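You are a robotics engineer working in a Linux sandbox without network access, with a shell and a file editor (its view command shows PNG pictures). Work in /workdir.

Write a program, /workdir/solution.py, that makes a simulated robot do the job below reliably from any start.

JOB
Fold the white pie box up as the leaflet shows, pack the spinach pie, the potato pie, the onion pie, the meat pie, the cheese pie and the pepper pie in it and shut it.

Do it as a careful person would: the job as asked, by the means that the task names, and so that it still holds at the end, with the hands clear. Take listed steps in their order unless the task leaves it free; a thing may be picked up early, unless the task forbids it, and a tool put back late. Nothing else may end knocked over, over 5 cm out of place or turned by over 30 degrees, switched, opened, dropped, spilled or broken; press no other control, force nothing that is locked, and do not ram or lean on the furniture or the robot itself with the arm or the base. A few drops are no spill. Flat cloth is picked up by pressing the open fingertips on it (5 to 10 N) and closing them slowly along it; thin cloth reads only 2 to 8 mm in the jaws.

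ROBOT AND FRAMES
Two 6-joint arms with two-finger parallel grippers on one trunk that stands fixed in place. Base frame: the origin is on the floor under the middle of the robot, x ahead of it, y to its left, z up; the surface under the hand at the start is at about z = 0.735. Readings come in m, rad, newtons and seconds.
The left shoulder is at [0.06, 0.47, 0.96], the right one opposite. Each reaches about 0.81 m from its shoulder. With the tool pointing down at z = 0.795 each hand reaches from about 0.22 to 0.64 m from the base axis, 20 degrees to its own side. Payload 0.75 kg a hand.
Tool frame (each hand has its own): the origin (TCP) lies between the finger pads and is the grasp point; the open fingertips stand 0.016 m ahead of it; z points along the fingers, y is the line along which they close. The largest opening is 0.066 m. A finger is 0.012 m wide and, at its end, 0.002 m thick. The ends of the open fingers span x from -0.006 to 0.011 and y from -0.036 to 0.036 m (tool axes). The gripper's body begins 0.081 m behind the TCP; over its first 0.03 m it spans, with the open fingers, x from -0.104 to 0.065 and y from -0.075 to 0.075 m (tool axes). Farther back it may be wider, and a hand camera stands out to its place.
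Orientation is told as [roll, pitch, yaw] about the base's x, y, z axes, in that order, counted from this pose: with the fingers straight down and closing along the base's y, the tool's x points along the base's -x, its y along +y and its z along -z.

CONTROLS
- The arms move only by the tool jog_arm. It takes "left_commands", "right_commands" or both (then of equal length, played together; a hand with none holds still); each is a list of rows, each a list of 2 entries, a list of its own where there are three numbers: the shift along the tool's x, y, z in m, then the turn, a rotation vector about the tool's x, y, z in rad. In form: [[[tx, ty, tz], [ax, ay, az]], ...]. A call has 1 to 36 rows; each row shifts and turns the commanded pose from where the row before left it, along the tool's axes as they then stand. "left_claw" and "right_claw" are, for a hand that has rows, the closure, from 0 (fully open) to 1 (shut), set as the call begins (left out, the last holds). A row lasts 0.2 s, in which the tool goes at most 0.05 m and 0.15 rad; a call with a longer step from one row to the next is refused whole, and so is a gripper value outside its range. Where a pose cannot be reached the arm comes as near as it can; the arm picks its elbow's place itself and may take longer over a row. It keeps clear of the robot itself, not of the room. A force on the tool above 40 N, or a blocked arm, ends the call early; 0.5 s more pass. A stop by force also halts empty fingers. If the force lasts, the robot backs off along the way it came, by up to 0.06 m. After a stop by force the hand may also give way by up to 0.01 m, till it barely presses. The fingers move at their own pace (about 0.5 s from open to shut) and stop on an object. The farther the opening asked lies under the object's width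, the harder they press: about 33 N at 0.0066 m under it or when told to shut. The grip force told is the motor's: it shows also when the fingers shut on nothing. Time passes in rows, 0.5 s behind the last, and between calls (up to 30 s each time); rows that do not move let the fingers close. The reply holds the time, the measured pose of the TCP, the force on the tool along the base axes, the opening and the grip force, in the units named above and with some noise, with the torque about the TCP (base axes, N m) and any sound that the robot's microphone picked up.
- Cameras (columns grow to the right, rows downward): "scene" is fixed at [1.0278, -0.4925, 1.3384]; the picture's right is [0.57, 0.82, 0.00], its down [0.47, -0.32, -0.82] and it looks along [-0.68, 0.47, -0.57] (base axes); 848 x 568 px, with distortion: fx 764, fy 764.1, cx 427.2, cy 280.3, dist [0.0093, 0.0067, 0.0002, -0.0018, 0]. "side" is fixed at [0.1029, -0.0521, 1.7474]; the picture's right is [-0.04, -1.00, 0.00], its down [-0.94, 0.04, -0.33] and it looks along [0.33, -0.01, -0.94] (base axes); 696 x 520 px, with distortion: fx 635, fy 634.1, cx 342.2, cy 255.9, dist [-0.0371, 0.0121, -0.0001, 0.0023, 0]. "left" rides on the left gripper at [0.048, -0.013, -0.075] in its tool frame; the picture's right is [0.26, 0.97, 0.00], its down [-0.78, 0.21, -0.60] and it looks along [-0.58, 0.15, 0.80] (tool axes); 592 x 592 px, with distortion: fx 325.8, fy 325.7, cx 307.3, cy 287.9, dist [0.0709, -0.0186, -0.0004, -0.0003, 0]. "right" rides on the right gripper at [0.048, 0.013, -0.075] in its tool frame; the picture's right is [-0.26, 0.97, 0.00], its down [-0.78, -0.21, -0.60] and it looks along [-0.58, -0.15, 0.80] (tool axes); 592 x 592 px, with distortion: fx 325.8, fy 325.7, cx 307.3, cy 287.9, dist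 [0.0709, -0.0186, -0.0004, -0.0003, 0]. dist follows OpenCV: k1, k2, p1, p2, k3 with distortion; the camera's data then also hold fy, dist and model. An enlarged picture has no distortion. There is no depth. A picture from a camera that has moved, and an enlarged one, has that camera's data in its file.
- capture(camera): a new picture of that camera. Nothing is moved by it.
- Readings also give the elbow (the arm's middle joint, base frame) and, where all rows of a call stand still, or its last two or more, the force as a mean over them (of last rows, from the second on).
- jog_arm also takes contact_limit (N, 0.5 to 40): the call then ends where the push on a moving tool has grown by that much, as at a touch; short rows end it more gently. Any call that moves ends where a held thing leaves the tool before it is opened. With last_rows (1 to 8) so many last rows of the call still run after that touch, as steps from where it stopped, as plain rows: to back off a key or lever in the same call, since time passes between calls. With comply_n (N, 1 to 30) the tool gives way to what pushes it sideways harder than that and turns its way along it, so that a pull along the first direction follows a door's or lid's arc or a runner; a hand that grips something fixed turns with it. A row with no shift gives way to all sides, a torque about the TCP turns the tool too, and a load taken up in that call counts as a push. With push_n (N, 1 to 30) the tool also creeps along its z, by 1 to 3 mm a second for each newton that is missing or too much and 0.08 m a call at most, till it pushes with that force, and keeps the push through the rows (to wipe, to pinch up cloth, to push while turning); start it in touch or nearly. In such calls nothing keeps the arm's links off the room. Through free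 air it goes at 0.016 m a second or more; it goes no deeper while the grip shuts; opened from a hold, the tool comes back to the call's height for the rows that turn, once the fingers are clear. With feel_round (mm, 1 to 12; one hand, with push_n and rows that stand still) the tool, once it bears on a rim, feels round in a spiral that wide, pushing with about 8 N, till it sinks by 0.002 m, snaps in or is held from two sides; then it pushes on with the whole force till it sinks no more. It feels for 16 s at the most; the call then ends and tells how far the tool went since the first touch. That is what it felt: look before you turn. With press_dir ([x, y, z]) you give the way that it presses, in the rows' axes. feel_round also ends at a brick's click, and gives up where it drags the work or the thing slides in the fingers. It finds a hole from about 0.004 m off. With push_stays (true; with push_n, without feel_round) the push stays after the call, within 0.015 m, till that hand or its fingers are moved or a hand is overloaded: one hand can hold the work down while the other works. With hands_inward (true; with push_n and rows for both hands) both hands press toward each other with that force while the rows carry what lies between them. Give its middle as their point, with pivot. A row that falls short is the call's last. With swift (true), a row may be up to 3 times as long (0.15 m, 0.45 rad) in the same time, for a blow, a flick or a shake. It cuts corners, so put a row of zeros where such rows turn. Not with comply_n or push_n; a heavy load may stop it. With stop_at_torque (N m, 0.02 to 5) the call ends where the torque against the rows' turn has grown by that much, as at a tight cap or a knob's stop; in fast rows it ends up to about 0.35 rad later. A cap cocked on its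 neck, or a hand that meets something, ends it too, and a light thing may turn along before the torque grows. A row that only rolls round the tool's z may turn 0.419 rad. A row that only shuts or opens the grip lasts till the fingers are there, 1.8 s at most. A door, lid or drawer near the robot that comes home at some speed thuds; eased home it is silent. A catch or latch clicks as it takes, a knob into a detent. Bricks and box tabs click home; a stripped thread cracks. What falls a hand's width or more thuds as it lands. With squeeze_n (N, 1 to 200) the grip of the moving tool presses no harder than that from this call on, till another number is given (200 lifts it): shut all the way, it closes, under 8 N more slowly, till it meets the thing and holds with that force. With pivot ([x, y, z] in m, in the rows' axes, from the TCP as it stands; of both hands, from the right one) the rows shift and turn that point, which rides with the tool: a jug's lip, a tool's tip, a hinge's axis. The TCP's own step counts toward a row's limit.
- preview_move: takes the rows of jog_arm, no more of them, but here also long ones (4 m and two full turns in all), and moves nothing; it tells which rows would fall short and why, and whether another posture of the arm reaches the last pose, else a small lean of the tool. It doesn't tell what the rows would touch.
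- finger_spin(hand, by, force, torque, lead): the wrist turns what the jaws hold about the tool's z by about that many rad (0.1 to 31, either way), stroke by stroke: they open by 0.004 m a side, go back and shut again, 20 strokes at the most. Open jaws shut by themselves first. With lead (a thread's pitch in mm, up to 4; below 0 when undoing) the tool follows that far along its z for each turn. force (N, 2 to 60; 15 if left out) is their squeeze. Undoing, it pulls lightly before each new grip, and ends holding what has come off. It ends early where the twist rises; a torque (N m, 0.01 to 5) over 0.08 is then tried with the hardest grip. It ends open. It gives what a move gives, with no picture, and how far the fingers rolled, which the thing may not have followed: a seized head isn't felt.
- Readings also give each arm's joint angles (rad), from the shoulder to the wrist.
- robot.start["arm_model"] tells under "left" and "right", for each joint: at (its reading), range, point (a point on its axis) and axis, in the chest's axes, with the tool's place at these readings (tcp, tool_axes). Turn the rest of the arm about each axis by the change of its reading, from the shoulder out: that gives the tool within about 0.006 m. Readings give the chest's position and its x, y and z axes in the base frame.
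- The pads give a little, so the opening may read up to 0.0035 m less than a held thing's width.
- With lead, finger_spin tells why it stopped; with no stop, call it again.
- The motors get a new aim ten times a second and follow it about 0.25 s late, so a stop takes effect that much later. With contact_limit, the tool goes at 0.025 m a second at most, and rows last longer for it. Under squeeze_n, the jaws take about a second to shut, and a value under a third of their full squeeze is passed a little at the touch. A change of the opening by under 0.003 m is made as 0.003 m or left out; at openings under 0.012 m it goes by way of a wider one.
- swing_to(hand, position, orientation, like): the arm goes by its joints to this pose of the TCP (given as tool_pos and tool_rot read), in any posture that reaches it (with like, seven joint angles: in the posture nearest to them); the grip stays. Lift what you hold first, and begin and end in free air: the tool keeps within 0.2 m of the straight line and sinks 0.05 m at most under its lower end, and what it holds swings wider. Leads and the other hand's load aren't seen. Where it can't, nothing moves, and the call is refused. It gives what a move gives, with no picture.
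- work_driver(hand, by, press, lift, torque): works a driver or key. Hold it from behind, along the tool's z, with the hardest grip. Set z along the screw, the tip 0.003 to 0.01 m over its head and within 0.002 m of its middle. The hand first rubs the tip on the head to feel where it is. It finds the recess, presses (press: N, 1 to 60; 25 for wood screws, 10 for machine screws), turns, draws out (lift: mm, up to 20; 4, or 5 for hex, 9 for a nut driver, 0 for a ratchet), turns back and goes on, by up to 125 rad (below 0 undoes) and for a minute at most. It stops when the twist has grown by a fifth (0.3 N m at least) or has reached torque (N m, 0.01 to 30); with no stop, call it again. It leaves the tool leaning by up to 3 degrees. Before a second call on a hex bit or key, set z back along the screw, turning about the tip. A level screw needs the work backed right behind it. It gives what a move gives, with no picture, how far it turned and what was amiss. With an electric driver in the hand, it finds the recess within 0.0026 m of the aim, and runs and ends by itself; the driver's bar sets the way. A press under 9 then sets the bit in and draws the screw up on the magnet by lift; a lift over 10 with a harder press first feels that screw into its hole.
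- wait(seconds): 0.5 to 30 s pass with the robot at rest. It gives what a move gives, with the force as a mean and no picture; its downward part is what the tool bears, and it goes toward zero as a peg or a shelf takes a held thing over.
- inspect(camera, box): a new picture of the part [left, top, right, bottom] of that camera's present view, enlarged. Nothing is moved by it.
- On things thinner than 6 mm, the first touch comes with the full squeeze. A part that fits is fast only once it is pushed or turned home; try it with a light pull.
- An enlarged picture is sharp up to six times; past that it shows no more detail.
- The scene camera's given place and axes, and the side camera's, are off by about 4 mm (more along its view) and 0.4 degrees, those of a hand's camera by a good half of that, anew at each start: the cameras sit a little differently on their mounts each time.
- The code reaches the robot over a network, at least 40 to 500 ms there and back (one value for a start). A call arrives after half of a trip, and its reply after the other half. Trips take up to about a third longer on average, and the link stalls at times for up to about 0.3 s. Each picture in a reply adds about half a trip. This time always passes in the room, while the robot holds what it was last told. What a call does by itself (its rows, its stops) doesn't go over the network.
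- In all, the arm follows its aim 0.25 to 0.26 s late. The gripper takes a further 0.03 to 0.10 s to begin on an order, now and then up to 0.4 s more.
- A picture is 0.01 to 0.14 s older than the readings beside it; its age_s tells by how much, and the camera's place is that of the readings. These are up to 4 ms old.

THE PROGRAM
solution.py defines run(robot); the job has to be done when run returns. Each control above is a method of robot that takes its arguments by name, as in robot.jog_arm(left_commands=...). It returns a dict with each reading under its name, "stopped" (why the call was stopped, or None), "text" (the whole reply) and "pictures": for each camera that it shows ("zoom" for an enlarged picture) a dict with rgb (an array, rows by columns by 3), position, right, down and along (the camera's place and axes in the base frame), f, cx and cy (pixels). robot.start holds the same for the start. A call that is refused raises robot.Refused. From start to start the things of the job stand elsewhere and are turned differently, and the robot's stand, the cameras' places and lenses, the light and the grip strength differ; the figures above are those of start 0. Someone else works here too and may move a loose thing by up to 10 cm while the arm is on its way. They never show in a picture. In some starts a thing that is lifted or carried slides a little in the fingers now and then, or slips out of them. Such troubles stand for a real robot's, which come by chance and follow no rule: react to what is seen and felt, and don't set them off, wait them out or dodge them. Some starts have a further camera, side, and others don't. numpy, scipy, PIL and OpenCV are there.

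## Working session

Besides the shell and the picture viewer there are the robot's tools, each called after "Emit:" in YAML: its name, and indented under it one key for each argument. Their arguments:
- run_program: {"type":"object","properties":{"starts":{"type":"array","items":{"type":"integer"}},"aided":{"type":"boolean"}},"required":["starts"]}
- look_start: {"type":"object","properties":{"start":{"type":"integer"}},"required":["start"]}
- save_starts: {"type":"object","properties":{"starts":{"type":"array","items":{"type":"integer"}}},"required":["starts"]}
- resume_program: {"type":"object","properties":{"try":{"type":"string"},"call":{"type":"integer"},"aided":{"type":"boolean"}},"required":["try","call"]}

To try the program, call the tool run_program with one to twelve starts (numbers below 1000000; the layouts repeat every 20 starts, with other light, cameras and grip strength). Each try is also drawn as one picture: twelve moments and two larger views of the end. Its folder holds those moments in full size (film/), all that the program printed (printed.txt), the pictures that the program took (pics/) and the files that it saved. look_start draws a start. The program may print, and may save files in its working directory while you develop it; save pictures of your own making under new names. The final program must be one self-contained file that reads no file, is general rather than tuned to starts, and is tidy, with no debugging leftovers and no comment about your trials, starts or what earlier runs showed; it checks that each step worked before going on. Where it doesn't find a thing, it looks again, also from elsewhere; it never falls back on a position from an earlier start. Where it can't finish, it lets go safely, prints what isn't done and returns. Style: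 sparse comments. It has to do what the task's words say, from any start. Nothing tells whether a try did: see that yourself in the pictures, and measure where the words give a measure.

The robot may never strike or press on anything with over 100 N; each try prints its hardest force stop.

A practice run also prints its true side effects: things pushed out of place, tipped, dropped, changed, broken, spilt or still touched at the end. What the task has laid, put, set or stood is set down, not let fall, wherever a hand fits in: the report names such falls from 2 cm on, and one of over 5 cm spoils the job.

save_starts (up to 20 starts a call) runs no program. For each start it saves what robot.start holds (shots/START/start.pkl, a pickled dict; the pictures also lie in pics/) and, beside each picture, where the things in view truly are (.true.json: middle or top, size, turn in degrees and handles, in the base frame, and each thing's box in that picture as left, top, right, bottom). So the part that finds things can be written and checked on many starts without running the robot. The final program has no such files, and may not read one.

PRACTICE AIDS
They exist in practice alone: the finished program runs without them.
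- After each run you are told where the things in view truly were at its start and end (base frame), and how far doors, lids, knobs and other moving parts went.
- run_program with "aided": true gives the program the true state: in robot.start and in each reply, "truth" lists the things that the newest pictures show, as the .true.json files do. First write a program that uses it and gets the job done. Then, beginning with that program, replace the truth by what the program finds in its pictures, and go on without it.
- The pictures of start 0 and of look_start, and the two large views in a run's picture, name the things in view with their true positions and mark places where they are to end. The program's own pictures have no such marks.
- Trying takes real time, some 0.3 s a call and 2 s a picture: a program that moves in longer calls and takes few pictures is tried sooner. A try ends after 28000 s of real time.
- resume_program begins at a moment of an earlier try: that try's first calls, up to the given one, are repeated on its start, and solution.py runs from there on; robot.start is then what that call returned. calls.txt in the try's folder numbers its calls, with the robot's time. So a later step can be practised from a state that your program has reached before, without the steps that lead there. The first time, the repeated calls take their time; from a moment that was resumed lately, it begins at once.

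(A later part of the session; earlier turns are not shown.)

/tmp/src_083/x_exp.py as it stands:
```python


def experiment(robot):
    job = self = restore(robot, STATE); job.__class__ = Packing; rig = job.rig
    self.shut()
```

```bash
cd /workdir && cat src/g_fold.py src/h_lid.py src/i_pack.py
```

```text
STATION = dict(x=0.41, y=0.055, yaw=0.0, rise=0.0)
SET = 0.575
FOLD = 146


class Folding(Job):
    def take_lip(self):
        rig, arm = self.rig, self.left
        rig.swing({self.right: PARK['right'], arm: pose([0.36, 0.33, 0.95], aim(10, 5))})
        edge = table_edge(snap(self, arm, 'edge'), arm.camera)
        log('edge', edge)
        self.drag(STATION['x'], edge - 0.322)
        rig.swing({self.right: PARK['right'], arm: self.tip(0, 290, 110, aim(-90, 10))}, claws={arm: 0.4})
        B = flatlook(self, arm)
        if B is not None:
            self.lies_at(B)
        self.take(arm, 'lip', self.clasp('lip', 0, 11, flip=-1), bent=12, opening=0.04,
                  via=[self.tip(0, 390, 90, aim(-90, 65, -90))], look=False)
        self.move(dict(back=5.5, lid=5.5, lip=2))

    def raise_side(self, s):
        arm, name = self.right, ('side', s)
        level, tilted = dict(STATION, roll=0, back=5.5, lid=5.5, lip=2), dict(STATION, back=0, lid=0, lip=0)
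        if s > 0:
            self.move(dict(STATION, x=0.43, roll=15), dict(tilted, x=0.425, roll=30), dict(x=0.345, roll=75))
            self.take(arm, name, self.clasp(name, -70, 22, -17, 1), bent=12)
            self.move({**tilted, name: 60, 'x': 0.35, 'roll': 75}); self.move({name: FOLD, 'x': 0.413, 'roll': 40})
            peek(self, 'folded', (50, 0, 0), 0.2)
            self.rig.robot.wait(seconds=4)
            self.move({name: FOLD * SET, 'x': 0.373, 'roll': 62})
            self.let_go(arm)
            self.rig.swing({arm: pose([0.33, -0.2, 0.98], aim(40, 10))})
            peek(self, 'off', (50, 0, 0), 0.2)
            self.move(dict(x=0.425, roll=30), dict(level, x=0.42))
        else:
            self.move(dict(tilted, x=0.42, roll=-30), dict(x=0.42, roll=-58))
            self.take(arm, name, self.clasp(name, -74, 27, 20, -1), bent=12)
            self.move({**tilted, name: 60, 'x': 0.42, 'roll': -30}); self.move({**level, name: 110, 'x': 0.39}); self.move({name: FOLD - 2, 'x': 0.375})
            peek(self, 'folded', (-50, 0, 0), 0.2)
            self.rig.robot.wait(seconds=4)
            self.move({name: FOLD * SET, **STATION})
            self.let_go(self.left, 0.02, 0.06)
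            self.state.update(back=0, lid=0, lip=0)
            self.lift(self.left)
            self.let_go(arm)
            peek(self, 'off', (0, 80, 0), 0.3)

    def push_ear(self, arm, name, R, to=165, radius=30, height=17):
        rig, side = self.rig, ('side', name[1])
        start, wall = self.state.get(name, 0.0), self.state[side]
        path = []
        for angle in np.linspace(start - 18, to, 18):
            give = 4 * max(0, angle - 90) / 75
            state = {**self.state, name: angle, side: wall - give}
            path.append(self.against(name, state, self.box[:3, :3] @ R, name[1] * (91.5 + height), radius, level=True))
        rig.swing({arm: up(path[0], 0.06)}, claws={arm: 1}, rest=0)
        rig.go(arm, path[0], step=0.02, rest=0)
        rig.follow({arm: path}, free=False)
        peek(self, f'{name}', (60 * name[1], 100 if name[0] == 'heel' else -100, 0), 0.13)
        rig.robot.wait(seconds=4)
        rig.follow({arm: path[:-10:-1] + line(path[-9], up(path[-9], 0.06), 0.02)}, free=False)
        self.state[name] = to * SET
        peek(self, 'off', (60 * name[1], 100 if name[0] == 'heel' else -100, 0), 0.13)

    def square(self, arm, name, R):
        end = self.against(name, {**self.state, name: 97}, self.box[:3, :3] @ R, -70, 22, level=True)
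        start = pose(self.box[:3, 0] * name[1] * 0.028) @ end
        self.rig.go(arm, up(start, 0.05), start, step=0.025, rest=0)
        self.rig.go(arm, end, step=0.006, free=False)
        peek(self, 'square', (60 * name[1], -100, 0), 0.13)
        self.rig.go(arm, start, up(start, 0.05), step=0.02, free=False, rest=0)
        self.state[name] = 82

    def fold_ears(self):
        left, right = self.left, self.right
        self.rig.swing({left: self.tip(20, 170, 110, aim(-60, 22))}, rest=0)
        self.press({right: (0, -30, aim(88, 38))}, 8, 0.066)
        self.push_ear(left, ('heel', 1), aim(-60, 22), radius=33)
        self.push_ear(left, ('heel', -1), aim(-85, 22), radius=33)
        self.lift(right)
        self.overlook(left, 60)

    def fold_front_ears(self):
        left, right = self.left, self.right
        self.rig.swing({right: self.tip(0, -150, 110, aim(60, 20))})
        self.press({left: (0, 35, aim(-90, 35))}, 8, 0.066)
        self.push_ear(right, ('ear', 1), aim(70, 28), 142, radius=37)
        self.square(right, ('side', 1), aim(70, 28))
        self.push_ear(right, ('ear', -1), aim(85, 20), 142, radius=35)
        self.lift(left)
        self.overlook(right, -60)

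    def raise_front(self):
        left, right, wall = self.left, self.right, ('side', -1)
        self.rig.swing({right: self.tip(-55, -200, 120, aim(95, 30, 90))}, rest=0)
        self.take(left, wall, self.clasp(wall, 52, 18, -28, 1), bent=82 - self.state[wall], opening=0.04)
        self.move({**STATION, 'y': 0.08, 'roll': -25, wall: 88})
        peek(self, 'tilted', (-50, -100, 0), 0.2)
        self.take(right, 'inner', self.clasp('inner', -50, 17, 5, 1), bent=35, opening=0.04, standoff=0.045)
        peek(self, 'taken', (-50, -100, 0), 0.2)
        self.move({**STATION, 'y': 0.08, 'roll': 0, wall: 91, 'front': 50, 'inner': 5}, {'front': 88, 'inner': 0})
        peek(self, 'up', (-50, -100, 0), 0.2)
        self.rig.robot.wait(seconds=3)
        self.move({'front': 55})
        self.let_go(right, 0.03, 0.04)
        peek(self, 'off', (-50, -100, 0), 0.2)


    def roll_front(self):
        rig, arm, left = self.rig, self.right, self.left

        def push(front, bend, lean, radius):
            state = {**self.state, 'front': front, 'top': bend * 0.75, 'inner': bend * 0.25}
            return self.against('inner', state, self.box[:3, :3] @ aim(90, lean, 90), -45, radius, 0.04)

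        def astride(v, z, aside=18):
            return self.tip(-48, v, z, aim(0, aside, 0))
        rig.follow({left: [left.goal] * 2}, forces={left: -8 * EZ})
        start = pose(self.box[:3, :3] @ [0, -0.012, 0]) @ push(self.state['front'] - 4, 0, 40, 21)
        rig.go(arm, pose([0, -0.02, 0.05]) @ start, start, claw=1 - 40 / 66)
        path = [push(f, 0, 40 - 5 * s, 21 + 2 * s) for f, s in np.linspace((self.state['front'], 0), (90, 1), 7)]
        path += [push(90, b, 35 - b / 3, 23 + b / 60) for b in (15, 30, 45, 60)]
        rig.follow({arm: path + line(path[-1], astride(-85, 50, 3), 0.006, 0.08)}, free=False)
        peek(self, 'over', (-30, -100, 0), 0.15)
        rig.go(arm, astride(-86, 9), step=0.006, free=False)
        peek(self, 'down', (-30, -100, 0), 0.15); log(self.where(arm))
        rig.go(arm, astride(-93.1, 9), step=0.003, claw=1, squeeze_n=40, free=False, rest=4)
        peek(self, f'pinch {arm.opening}', (-30, -100, 0), 0.15)
        rig.grip(arm, 1 - 13 / 66, rows=1)
        rig.grip(arm, 1, squeeze_n=12, rows=7)
        peek(self, f'light {arm.opening}', (-30, -100, 0), 0.15)
        self.state.update(front=90, top=68, inner=112)

    def click_tabs(self):
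        rig, left, right = self.rig, self.left, self.right
        self.let_go(left, 0.025, 0.04)
        rig.swing({left: self.tip(45, 40, 60, aim(-90, 25))}, claws={left: 0})
        self.look(left, 'pinched')
        R = aim(-90, 69, -90)
        end = lowest_point(R, 0)
        rig.go(left, self.tip(40, 10, 110, aim(-90, 50), end), claw=1)
        rig.swing({left: self.tip(40, -30, 100, R, end)})
        ridge = self.tip(40, -98, 48, R, end)
        rig.go(left, up(ridge, 0.03), up(ridge, 0.012), step=0.01)
        rig.settle(left, up(ridge, 0.008))
        rig.go(left, up(ridge, -0.004), step=0.003, free=False)
        for force in (8, 15, 21, 27, 33):
            rig.follow({left: [left.goal], right: [right.goal]}, forces={left: -force * EZ, right: -12 * EZ}, rest=3)
            heard = 'click' in rig.reply['text']
            peek(self, f'push {force} {right.opening} {rig.reply["right_grip_force"]} {self.where(right)} {self.where(left, end)}', (40, -95, 30), 0.08)
            if heard:
                break
        self.state.update(top=80, inner=100)
        rig.go(left, up(ridge, 0.03), self.tip(40, -30, 110, R, end), free=False)
        rig.go(right, pose([0, -self.state['y'], 0.001]) @ right.goal, step=0.015, free=False)
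        self.state['y'] = 0.0
        rig.grip(right, 0.6, squeeze_n=200)
        rig.go(right, back(right.goal, 0.05))
        peek(self, 'off', (40, -95, 30), 0.08)


WALL = ('side', -1)
LID_UP = dict(pitch=-16, back=-2, lid=-1)
FLAT = ((55, 22, 21), (45, 30, 21), (35, 35, 20), (25, 33, 17), (16, 24, 15), (16, 8, 13))
PARTLY = FLAT[:3] + ((29, 35, 18),)


class Closing(Folding):
    def bend_flaps(self):
        rig, left, right = self.rig, self.left, self.right
        rig.swing({left: self.tip(0, 250, 220, aim(-90, 30))}, claws={left: 0.3})
        self.take(right, WALL, self.clasp(WALL, 62, 18, 25, -1), opening=0.04)
        self.move({**STATION, **LID_UP, 'y': 0.0, 'x': 0.44})
        peek(self, 'pitched', (0, 100, 0), 0.3)
        for name, x, along, radius, skew, flip in ((('wing', -1), 0.44, 288, 19, -68, -1), (('wing', 1), 0.39, 288, 19, 68, 1),
                                                   ('lip', 0.40, 0, 17, 0, -1)):
            self.move({'x': x})
            self.take(left, name, self.clasp(name, along, radius, skew, flip), bent=5, opening=0.045, standoff=0.06)
            self.move({name: 108}, pace=1.5)
            rig.robot.wait(seconds=2)
            self.move({name: 63}, pace=1.5)
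            self.let_go(left, 0.02, 0.06)
            self.state[name] = 57
            peek(self, 'off', (0, 100, 0), 0.3)
        rig.swing({left: self.tip(0, 250, 120, aim(-90, 30))}, claws={left: 0.3})
        self.move({'pitch': 0, 'y': -0.01, 'x': 0.39, 'back': 0, 'lid': 0, 'rise': 0})

    def crease_flap(self, name, along, skew, flip, strokes=FLAT):
        """One finger stands on the lid while the other closes over the flap and lays it flat."""
        rig, arm = self.rig, self.left

        def stand(opening, tilt):
            anchor = min(42, 57.5 - 35 * np.cos(np.radians(self.state[name])))
            R = (placed({**self.state, name: 90 + tilt})[name] @ self.clasp(name, along, 20, skew, flip))[:3, :3]
            spot = apply(placed(self.state)['lid'] @ crease(name, along), [-anchor / 1000, 0, CARD / 2])
            return pose(spot - R @ lowest_point(R, opening / 1000), R)
        rig.swing({arm: up(stand(66, 15), 0.06)}, claws={arm: 0})
        self.look(arm, 'flap')
        self.state['rise'] = 0
        rig.go(arm, up(stand(66, 15), 0.04), up(stand(66, 15), 0.008), step=0.012)
        rig.go(arm, stand(66, 15), step=0.004, free=False)
        inward = -(placed(self.state)['lid'] @ crease(name, along))[:3, 0]
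        rig.go(arm, arm.goal, force=-20 * EZ, rest=2)
        for opening, tilt, force in strokes:
            rig.go(arm, stand(opening, tilt), step=0.008, claw=1 - opening / 66, force=2 * inward - force * EZ)
        peek(self, 'flat', (0, 100, 0), 0.3)
        rig.robot.wait(seconds=4)
        rig.go(arm, arm.goal, force=-5 * EZ)
        rig.go(arm, up(stand(50, 10), 0.01), up(stand(50, 10), 0.06), claw=1 - 50 / 66, free=False)
        self.state[name] = 97 if strokes is FLAT else 70

    def crease_flaps(self):
        for name, along, skew, flip, strokes in ((('wing', -1), 240, -15, 1, FLAT), (('wing', 1), 235, -18, -1, FLAT),
                                                 ('lip', 0, 0, 1, PARTLY)):
            self.overlook(self.left, 240)
            self.crease_flap(name, along, skew, flip, strokes)
        self.overlook(self.left, 240)

    def behind(self, state, radius, lean):
        return self.against('lid', state, rotv(EZ * np.radians(state['yaw'])) @ aim(-90, lean), 0, radius, 0.04, finger=0)

    def push_lid(self, start, *stops, count=6, **options):
        """The left fingertips push the lid from behind; a stop is a change of state, their radius and their lean."""
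        paths = {self.left: [], **{arm: [] for arm in self.held}}
        for change, *end in stops:
            for s in np.linspace(0, 1, count + 1)[1:]:
                state = between(self.state, change, s)
                paths[self.left].append(self.behind(state, *(np.array(start) * (1 - s) + s * np.array(end))))
                for arm, (panel, local) in self.held.items():
                    paths[arm].append(placed(state)[panel] @ local)
            self.state, start = state, end
        self.rig.follow(paths, free=False, **options)

    def raise_lid(self):
        rig, left, right, wing = self.rig, self.left, self.right, ('wing', -1)
        self.let_go(right, 0.04, 0.06)
        self.press({right: (20, -38, aim(88, 21))}, 10, 0.066)
        self.take(left, wing, self.clasp(wing, 250, 18, -40, 1), bent=96 - self.state[wing], opening=0.04, look=False)
        self.move(dict(back=73, lid=6), pace=1.2)
        peek(self, 'lifted', (0, 100, 50), 0.25)
        rig.robot.wait(seconds=2)
        self.move(dict(back=36, lid=2), pace=1.5)
        self.let_go(left, 0.025, 0.05)
        peek(self, 'off', (0, 100, 50), 0.25)
        rig.swing({left: self.tip(0, 400, 220, aim(-90, 55))}, claws={left: 0.4})
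        self.state.update(back=23, lid=0)
        self.look(left, 'lifted')
        if self.state['back'] < 18:
            raise Trouble('low')
        under = up(self.behind(self.state, 160, 75), -0.012)
        rig.swing({left: pose(EY * 0.08) @ under})
        rig.go(left, under)
        self.push_lid((160, 75), (dict(back=72, lid=10), 110, 80), (dict(back=92, lid=10), 60, 70))
        peek(self, 'up', (0, 100, 50), 0.25)
        rig.robot.wait(seconds=4)
        self.push_lid((60, 70), (dict(back=72, lid=8), 80, 80), (dict(back=45, lid=4), 100, 85), count=4)
        rig.go(left, pose(EY * 0.1) @ left.goal)
        self.lift(right)
        self.state.update(back=52, lid=5)
        peek(self, 'off', (0, 100, 50), 0.25)

    def shut(self):
        rig, left, right = self.rig, self.left, self.right
        horn = self.tip(0, -92, 37, aim(90, 45, 90))
        rig.swing({right: back(horn, 0.06), left: self.behind({**self.state, 'back': self.state['back'] - 20}, 165, 80)}, claws={right: 1 - 36 / 66, left: 0.4})
        rig.go(right, back(horn, 0.025), horn, step=0.012)
        rig.settle(right, horn)
        rig.grip(right, 1, squeeze_n=6, rows=7)
        log(self.where(right), right.opening)
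        peek(self, 'horn', (0, -60, 50), 0.12)
        self.state['back'] -= 8
        rig.go(left, self.behind(self.state, 165, 80))
        self.push_lid((165, 80), (dict(back=90, lid=10), 135, 70), (dict(lid=45), 105, 50), (dict(lid=66), 105, 38))
        peek(self, 'up', (0, 0, 50), 0.2)
        start = (105, 38)

        def rocked(lean):
            return turn_about(apply(self.box, [0, -0.092, 0.040]), self.box[:3, 0], np.radians(lean - 45)) @ horn
        rig.go(right, rocked(33), rocked(20), step=0.008, free=False)
        peek(self, f'rocked {right.opening}', (0, -60, 50), 0.12)
        for lid, radius, lean in ((76, 105, 35), (82, 105, 33)):
            self.push_lid(start, (dict(lid=lid), radius, lean), count=3, forces={left: -4 * EZ})
            start = (radius, lean)
            peek(self, f'lid {lid}', (0, -60, 50), 0.12)
        rig.go(right, rocked(33), rocked(45), step=0.008, free=False)
        self.push_lid(start, (dict(lid=87), 105, 30), count=3, forces={left: -4 * EZ})
        start = (105, 30)
        peek(self, f'lid 87', (0, -60, 50), 0.12)
        rig.grip(right, 1 - (right.opening + 0.004) / 0.066, squeeze_n=200)
        rig.go(right, up(back(right.goal, 0.04), 0.005), step=0.01, free=False)
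        peek(self, 'horn off', (0, -60, 50), 0.12)
        self.push_lid(start, (dict(lid=91), 105, 28), count=3, forces={left: -14 * EZ})
        peek(self, 'pressed', (0, -60, 50), 0.12)
        rig.go(left, left.goal, force=-3 * EZ)
        rig.go(left, up(left.goal, 0.03), step=0.01, free=False)
        peek(self, 'off', (0, 0, 50), 0.2)
        rig.robot.wait(seconds=5)
        peek(self, 'later', (0, 0, 50), 0.2)


# Each pie's number of corners, its width between the jaws and its place (u, v) in the box, in mm.
PIES = {'spinach': (3, 49, (-35, -52)), 'potato': (3, 49, (35, 2)), 'onion': (3, 49, (-35, 55)),
        'meat': (4, 44, (35, -52)), 'cheese': (4, 44, (-35, 2)), 'pepper': (4, 44, (35, 56))}
PIE_GRIP = np.array([0.0031, 0.0, TIP - 0.005])


class Packing(Closing):
    def pie_grasp(self, name, pie):
        """Heading and lean with which the right hand reaches both the pie and its place."""
        corners, _, slot = PIES[name]
        arm, options = self.right, []

        def strain(T):
            q, miss = arm.solve(T, np.array([0.5, 0.8, 1.3, 0.0, 0.9, 0.0]))
            return 1e4 * miss + 200 * max(0, q[1] - 1.05) + 100 * max(0, 0.45 - q[4]) + 4 * abs(q[5] + 0.8)
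        for lean in (8, 14, 20, 26):
            placing = strain(self.slot_pose(slot, lean)) + lean
            for turn in range(0, 360, 60 if corners == 3 else 90):
                heading = (pie[3] + turn + 180) % 360 - 180
                if -50 < heading < 140:
                    options.append((placing + strain(self.pie_pose(pie, heading, lean)), heading, lean))
        return min(options)[1:]

    def pie_pose(self, pie, heading, lean):
        R = aim(heading, lean)
        T = pose(pie[:3] - R @ PIE_GRIP, R)
        return up(T, pie[2] + 0.001 - apply(T, lowest_point(R, 0.05))[2])

    def slot_pose(self, slot, lean):
        return self.pie_pose(apply(self.box, np.r_[slot, 2.5] / 1000), self.state['yaw'] + 90, lean)

    def pack(self, name):
        rig, arm = self.rig, self.right
        _, width, slot = PIES[name]
        pie = self.pies[name]
        heading, lean = self.pie_grasp(name, pie)
        rig.swing({arm: back(self.pie_pose(pie, heading, lean), 0.075)}, claws={arm: 0})
        pie = self.find_pie(name)
        T = self.pie_pose(pie, heading, lean)
        rig.go(arm, back(T, 0.03), T, step=0.012)
        rig.settle(arm, T)
        rig.grip(arm, 1, squeeze_n=3, rows=8)
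        log(name, round(heading), lean, 'opening', arm.opening, rig.reply['right_grip_force'], (arm.at[:3, 3] - T[:3, 3]) * 1000)
        piepeek(self, name, 'gripped')
        goal = self.slot_pose(slot, lean)
        rig.go(arm, up(T, 0.015), step=0.008, rest=0, free=False)
        rig.go(arm, up(T, 0.058), up(goal, 0.06), step=0.02)
        piepeek(self, name, f'carried {arm.opening}')
        if arm.opening < 0.03:
            return
        if name in ('spinach', 'pepper'):
            self.look(arm, 'carrying')
        goal = self.slot_pose(slot, lean)
        rig.go(arm, up(goal, 0.06), up(goal, 0.015), step=0.015, rest=0)
        rig.go(arm, goal, step=0.005)
        piepeek(self, name, f'down {arm.opening}')
        rig.grip(arm, 1 - (width + 10) / 66, squeeze_n=200)
        rig.go(arm, up(goal, 0.03), up(goal, 0.07), step=0.015)
        piepeek(self, name, 'off')
```

```bash
cd /workdir && cat src/x_dev.py src/x_exp.py t_track.py; ls runs | tail -30
```

```text
import pickle, base64, json, time
from PIL import Image
LOG = open('log.txt', 'w')
np.set_printoptions(suppress=True, precision=1, linewidth=200)


def log(*a):
    print(*a, file=LOG, flush=True)


class Counted:
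    def __init__(self, robot, n=0):
        self.robot, self.n, self.start, self.Refused, self.truth = robot, n, robot.start, robot.Refused, {}

    def __getattr__(self, name):
        def call(**kw):
            r = getattr(self.robot, name)(**kw)
            self.n += 1
            for t in r.get('truth') or []:
                self.truth[t['name'].replace('white pie box', '').strip()] = dict(t, n=self.n)
            heard = [l for l in r['text'].splitlines() if any(w in l.lower() for w in ('sound', 'hear', 'click', 'thud', 'crack'))]
            if heard:
                log('#', self.n, heard)
            return r
        return call


def checkpoint(job, name):
    robot, job.rig.robot = job.rig.robot, None
    reply, job.rig.reply = job.rig.reply, None
    for v in job.fixed.values():
        v.rgb = None
    pickle.dump((robot.n, flatten(job)), open(f'ck_{name}.pkl', 'wb'))
    job.rig.robot, job.rig.reply = robot, reply
    log('CHECKPOINT', name, robot.n)


def flatten(job):
    import io

    class P(pickle.Pickler):
        def persistent_id(self, o):
            return o.__name__ if isinstance(o, type) and globals().get(o.__name__) is o and o.__name__ in OWN else None
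    f = io.BytesIO()
    P(f, 2).dump(job)
    return f.getvalue()


OWN = ('Job', 'Folding', 'Closing', 'Packing', 'Rig', 'Arm', 'Chain', 'View', 'Survey', 'Tracker')


def restore(robot, text):
    import io

    class U(pickle.Unpickler):
        def persistent_load(self, name):
            return globals()[name]
    n, blob = pickle.loads(base64.b64decode(text))
    job = U(io.BytesIO(blob)).load()
    job.rig.robot = Counted(robot, n); job.rig.reply = robot.start or {'right_grip_force': 0, 'left_grip_force': 0}
    if not hasattr(job, 'state'):
        B = job.__dict__['box']; job.state = dict(x=B[0, 3], y=B[1, 3], yaw=np.degrees(yaw_of(B))); job.held = {}
    for a in job.rig.arms:
        if a.lag.shape[1] == 2:
            old, a.lag, a.lag_cov = a.lag, LAG.copy(), np.array([np.diag(s) ** 2 for s in LAG_SPREAD])
            a.lag[:, 0] = old[:, 0]
            a.touch = TIP * EZ
    return job


def peek(job, tag, centre=(0, 0, 0), span=0.2, cam='side'):
    """Enlarged picture round a point of the box, and the true angles."""
    r = job.rig.robot
    cam = cam if cam in job.fixed else 'scene'
    v = job.fixed[cam]
    Q = apply(inv(v.T), apply(job.box, np.array(centre) / 1000))
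    c, w = v.pixels(Q), v.f[0] * span / Q[2]
    box = [int(max(0, c[0] - w)), int(max(0, c[1] - w * .75)), int(min(v.size[0], c[0] + w)), int(min(v.size[1], c[1] + w * .75))]
    im = r.inspect(camera=cam, box=box)['pictures']['zoom']['rgb'].copy()
    now = {k: t['now'] for k, t in r.truth.items() if 'now' in t and t['n'] == r.n and abs(t['now']) > 0.4}
    b = r.truth.get('', {})
    cv2.putText(im, f'{r.n} {tag}', (5, 22), 0, 0.7, (0, 255, 0), 2)
    Image.fromarray(im).save(f'peek_{r.n:04d}.jpg', quality=88)
    if b:
        log('@', r.n, tag, short({k: v for k, v in truestate(job).items() if isinstance(k, str) and k in 'x y yaw' or any(NAMES.get(n) == k and t['n'] == r.n for n, t in r.truth.items())}), 'z', round(b['centre'][2] * 1000 - job.box[2, 3] * 1000), 'tilt', b['tilt'])


TRACE = []
_take = Rig.take


def _traced(self, reply):
    _take(self, reply)
    for a in self.arms:
        TRACE.append((self.robot.n if hasattr(self.robot, 'n') else 0, a.name, a.q_cmd.copy(), a.q.copy(), a.chain.jac(a.q)[1],
                      np.r_[reply.get(a.name + '_mean force', reply[a.name + '_ft_force']), reply[a.name + '_wrist_torque']]))


Rig.take = _traced


def run(robot):
    try:
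        experiment(robot)
    except Exception:
        import traceback
        log(traceback.format_exc())
        print('EXC')
    pickle.dump(TRACE, open('trace.pkl', 'wb'))


def handpeek(job, arm, tag, centre, span=0.03):
    if not hasattr(job, 'lens'):
        job.lens = {}
    if arm.name not in job.lens:
        job.lens[arm.name] = View(job.rig.robot.capture(camera=arm.name)['pictures'][arm.name])
    v = job.lens[arm.name]
    v.T, v.rgb = arm.camera, None
    job.fixed[arm.name] = v
    peek(job, tag, centre, span, arm.name)
    del job.fixed[arm.name]




def wforce(arm, K=np.eye(4)):
    T, J = arm.chain.jac(arm.q)
    tau = STIFFNESS * (arm.q_cmd - arm.q - (arm.lag * arm.lag_terms(J)).sum(1))
    r = T[:3, :3] @ arm.touch
    A = J.T @ np.vstack([np.eye(3), np.cross(r, np.eye(3)).T])
    W = np.array([1 / .4, 1 / 4., 1 / 1.5, 1 / .05, 1 / .15, 1 / .05])
    return K[:3, :3].T @ np.linalg.lstsq(A * W[:, None], tau * W, rcond=None)[0]


def wtorque(arm, K=np.eye(4)):
    """Moment that the wrist gives about its centre."""
    T, J = arm.chain.jac(arm.q)
    tau = STIFFNESS * (arm.q_cmd - arm.q - (arm.lag * arm.lag_terms(J)).sum(1))
    return (K[:3, :3].T @ np.linalg.solve(J[3:, 3:].T, tau[3:]) * 100).round()


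NAMES = {'front wall': 'front', 'wall top': 'top', 'inner wall': 'inner', 'back wall': 'back', 'lid': 'lid', 'lid flap': 'lip'}
for _s, _n in ((-1, 'left'), (1, 'right')):
    NAMES.update({_n + ' side': ('side', _s), _n + ' front ear': ('ear', _s), _n + ' back ear': ('heel', _s), _n + ' lid wing': ('wing', _s)})


def short(state):
    return ' '.join(f"{k if isinstance(k, str) else k[0] + '-+'[k[1] > 0]}={v * (1000 if k in ('x', 'y') else 1):.{1 if k in ('x', 'y', 'yaw') else 0}f}" for k, v in state.items() if abs(v) > 1.5 or k in ('x', 'y', 'yaw'))


def truestate(job, truth=None, n=None):
    if truth is None:
        truth, n = job.rig.robot.truth, job.rig.robot.n
    t = truth['']
    state = {NAMES[k]: v['now'] for k, v in truth.items() if k in NAMES and v['n'] >= n - 4}
    base = {**job.state, **state}
    parts = [(NAMES[k], np.array(v['pivot'])) for k, v in truth.items() if k in NAMES and v['n'] >= t['n'] - 3 and
             (NAMES[k] in ('front', 'top', 'inner', 'back', 'lid', 'lip') or NAMES[k][0] == 'side')]
    keys = ('x', 'y', 'yaw', 'roll', 'pitch')

    def misfit(x):
        F = placed({**base, **dict(zip(keys, x)), 'rise': x[5]})
        R = F['floor'][:3, :3]
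        return np.r_[np.concatenate([F['floor'][:3, 3] - t['centre']] + [apply(F[k], PANELS[k][1][0]) - p for k, p in parts]) * 1000,
                     (x[2] - t['yaw']) * (t['tilt'] < 30), (np.degrees(np.arccos(min(1, R[2, 2]))) - t['tilt']) * (t['tilt'] > 0), np.array(x[3:5]) * (3 if t['tilt'] == 0 else 0.001)]
    x = least_squares(misfit, [*t['centre'][:2], t['yaw'], base.get('roll', 0) + .01, base.get('pitch', 0) + .01, 0], x_scale=[.001, .001, 1, 1, 1, .001], max_nfev=12).x
    state.update(zip(keys, x), rise=x[5] if x[5] > 0.0015 else 0)
    if t['tilt'] == 0:
        state.update(roll=0, pitch=0)
    return state


def truebox(job):
    job.state = {**job.state, 'roll': 0, 'pitch': 0, **truestate(job)}


def snap(job, arm, tag=''):
    """Hand picture kept with its true camera pose and the true state, for work on the vision."""
    v = job.rig.picture(arm.name)
    r = job.rig.robot
    now = {k: t['now'] for k, t in r.truth.items() if 'now' in t}
    pickle.dump(dict(rgb=v.rgb, f=v.f, c=v.c, dist=v.dist, camera=arm.camera, at=arm.at, opening=arm.opening, box=job.box, state=dict(job.state), now=now,
                     truth=r.truth.get(''), arm=arm.name, tag=tag, all=r.truth, n=r.n), open(f'snap_{r.n:04d}.pkl', 'wb'))
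    return v




def flatlook(job, arm, reaches=(20, 12, 8, 5, 4, 3)):
    v = snap(job, arm, 'flat')
    C, (P, _, _), share = fit_flat(v, inv(arm.camera) @ job.box, reaches)
    B = arm.camera @ C
    log('look', arm.name, B[:3, 3] * 1000, np.degrees(logr(B[:3, :3])), round(share, 2), len(P))
    return B


def zoomed(job, cam):
    v = job.fixed[cam]
    px = v.pixels(apply(inv(v.T), np.vstack([apply(F, CORNERS[k]) for k, F in placed(job.state).items()])))
    lo, hi = np.maximum(px.min(0) - 25, 0), np.minimum(px.max(0) + 25, v.size)
    return View(job.rig.robot.inspect(camera=cam, box=[int(a) for a in (*lo, *hi)])['pictures']['zoom'])


def record(job, arm, tag):
    r, views = job.rig.robot, {}
    for a in job.rig.arms:
        views[a.name] = (job.rig.picture(a.name), a.camera)
    for cam in job.fixed:
        v = zoomed(job, cam)
        views[cam] = (v, v.T)
    new = truestate(job) if '' in r.truth else {}
    pickle.dump(dict(views={k: dict(png=cv2.imencode('.png', v.rgb)[1], f=v.f, c=v.c, dist=v.dist, T=v.T, camera=T) for k, (v, T) in views.items()},
                     arm=arm.name, tag=tag, n=r.n, state=dict(job.state), true=new, all=r.truth, held={a.name: h for a, h in job.held.items()},
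                     hands={a.name: (a.at, a.opening) for a in job.rig.arms}), open(f'rec_{r.n:04d}.pkl', 'wb'))
    return new


def _look(job, arm, tag=''):
    new = record(job, arm, tag)
    change = {k: v - job.state.get(k, 0) for k, v in new.items()}
    job.state = {**job.state, **new}
    log('look', job.rig.robot.n, tag, 'CHANGE', short(change))


Job.look = _look


def truepie(job, name):
    t = job.rig.robot.truth[name + ' pie']
    return np.array([*t['centre'][:2], t['foot_top_z'][0], t['yaw']])


def piepeek(job, name, tag):
    r = job.rig.robot
    snap(job, job.right, name + ' ' + tag)
    t = r.truth.get(name + ' pie')
    if t and t['n'] == r.n:
        c = np.array(t['centre'])
        log('@', r.n, name, tag, 'in hand', (apply(inv(job.right.at), c) - PIE_GRIP) * 1000, 'box', apply(inv(job.box), c) * 1000, 'yaw', t['yaw'], 'tilt', t['tilt'])


def _find_pie(job, name):
    snap(job, job.right, name)
    return truepie(job, name)


Packing.find_pie = _find_pie


def experiment(robot):
    if 'STATE' in globals():
        job = self = restore(robot, STATE)
    else:
        job = self = Packing(Counted(robot))
        self.pies = {t['name'][:-4]: np.array([*t['centre'][:2], t['foot_top_z'][0], t['yaw']]) for t in robot.start['truth'] if t['name'][:-4] in PIES}
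        self.done = 0
    job.__class__ = Packing; rig = job.rig

    def sides():
        self.raise_side(-1); self.rig.swing({self.right: PARK['right']}); self.overlook(self.left, 60); self.rig.swing({self.left: PARK['left']})

    def cal():
        self.calibrate(); self.rig.swing({self.right: PARK['right']}); self.overlook(self.left, 60)

    def pies():
        self.rig.swing({self.right: pose([0.42, -0.29, 0.95], aim(10, 10))}, claws={self.right: 0})
        snap(self, self.right, 'tray')
        self.overlook(self.right, -20)
        for name in PIES:
            self.pack(name)
        self.overlook(self.right, -20)

    def end():
        self.rig.swing({self.left: PARK['left']})
        self.overlook(self.right, -20)
    steps = [cal, self.take_lip, lambda: self.raise_side(1), sides, self.fold_ears, self.fold_front_ears, self.raise_front, self.roll_front, self.click_tabs,
             lambda: (self.rig.swing({self.right: PARK["right"]}), self.overlook(self.left, 40), self.rig.swing({self.left: self.tip(0, 250, 220, aim(-90, 30))})), self.bend_flaps, self.crease_flaps, self.raise_lid, pies, self.shut, end]
    for k in range(getattr(self, 'done', 0), len(steps)):
        log('STEP', k)
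        steps[k]()
        self.done = k + 1
        checkpoint(self, f'{k + 1:02d}')
import sys,glob,pickle
exec(open('/workdir/q.py').read())
from tools import montage
def loadrec(f):
    r=pickle.load(open(f,'rb')); vs={}
    for k,d in r['views'].items():
        v=View.__new__(View); v.rgb=cv2.imdecode(d['png'],1); v.f,v.c,v.dist,v.T=d['f'],d['c'],d['dist'],d['T']; v.size=np.array(v.rgb.shape[1::-1]); v.camera=d['camera']; vs[k]=v
    r['views']=vs; return r
def draw(v,camera,state,scale=1):
    im=cv2.resize(v.rgb,None,fx=scale,fy=scale,interpolation=cv2.INTER_CUBIC); fr=placed(state); eye=camera[:3,3]
    for k,(name,F) in enumerate(fr.items()):
        p,n,cut=EDGES[name]; s=np.sign(apply(inv(F),eye)[2])
        P=apply(F,np.c_[p,np.full(len(p),s*CARD/2)])
        d,_=first_hit(fr,eye,P,np.full(len(P),k)); vis=d>1-0.001/np.linalg.norm(P-eye,axis=1)
        Q=apply(inv(camera),P); px=v.pixels(Q)
        for q,c in zip(px[vis&(Q[:,2]>.02)],cut[vis&(Q[:,2]>.02)]): cv2.circle(im,tuple(np.round(((q+.5)*scale-.5)*16).astype(int)),16,(0,255,0) if c else (0,120,255),-1,cv2.LINE_AA,4)
    return im
def drawm(sight,state):
    im=sight.view.rgb.copy(); im[sight.clear<.5]=im[sight.clear<.5]//2+np.array([0,0,60],np.uint8)
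    i,px,n,w=sight.rims(placed(state)); d,c=sight.profiles(px,n,2)
    for q,ok,cl in zip(px,d.max(1,initial=0)>.07,c[:,2]):
        if cl>.5: cv2.circle(im,tuple(np.round(q*16).astype(int)),20,(0,255,0) if ok else (255,0,255),-1,cv2.LINE_AA,4)
    return im
BASE={'x':.006,'y':.006,'yaw':1.5,'roll':.5,'pitch':1.5,'rise':.0005,**{k:2 for k in FOLDS}}
def calibrate(run):
    r=loadrec(sorted(glob.glob(run+'/rec*'))[0]); out={}
    for cam in ('scene','side'):
        if cam in r['views']:
            v=r['views'][cam]; s=Sight(v,v.T,(.004,.007)); m=Match([s],r['state'],{'x':.008,'y':.008,'yaw':1}); m.search_pose(['x','y','yaw']); m.refine((7,4))
            B=placed(m.state)['floor']; s.camera=placed(r['state'])['floor']@inv(B)@s.camera
            m=Match([s],r['state'],{'x':1e-5}); m.refine((4,3,3)); out[cam]=s.camera@inv(v.T); print(cam,m.support(),(s.camera[:3,3]-v.T[:3,3])*1000)
    return out
def sights(r,cal,use):
    return [Sight(v,v.camera if k not in cal else cal[k]@v.T,(.0005,.001) if k==r['arm'] else (.002,.003)) for k,v in r['views'].items() if k in use or k==r['arm']]
060_start13
061_start13
062_start13
063_start13
064_start13
065_start13
066_start13
067_start13
068_start13
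069_start13
070_start13
071_start13
072_start13
073_start13
074_start13
075_start13
076_start13
077_start13
078_start13
079_start13
080_start13
081_start13
082_start13
083_start13
084_start21
084_start23
084_start24
084_start25
084_start27
084_start34
```

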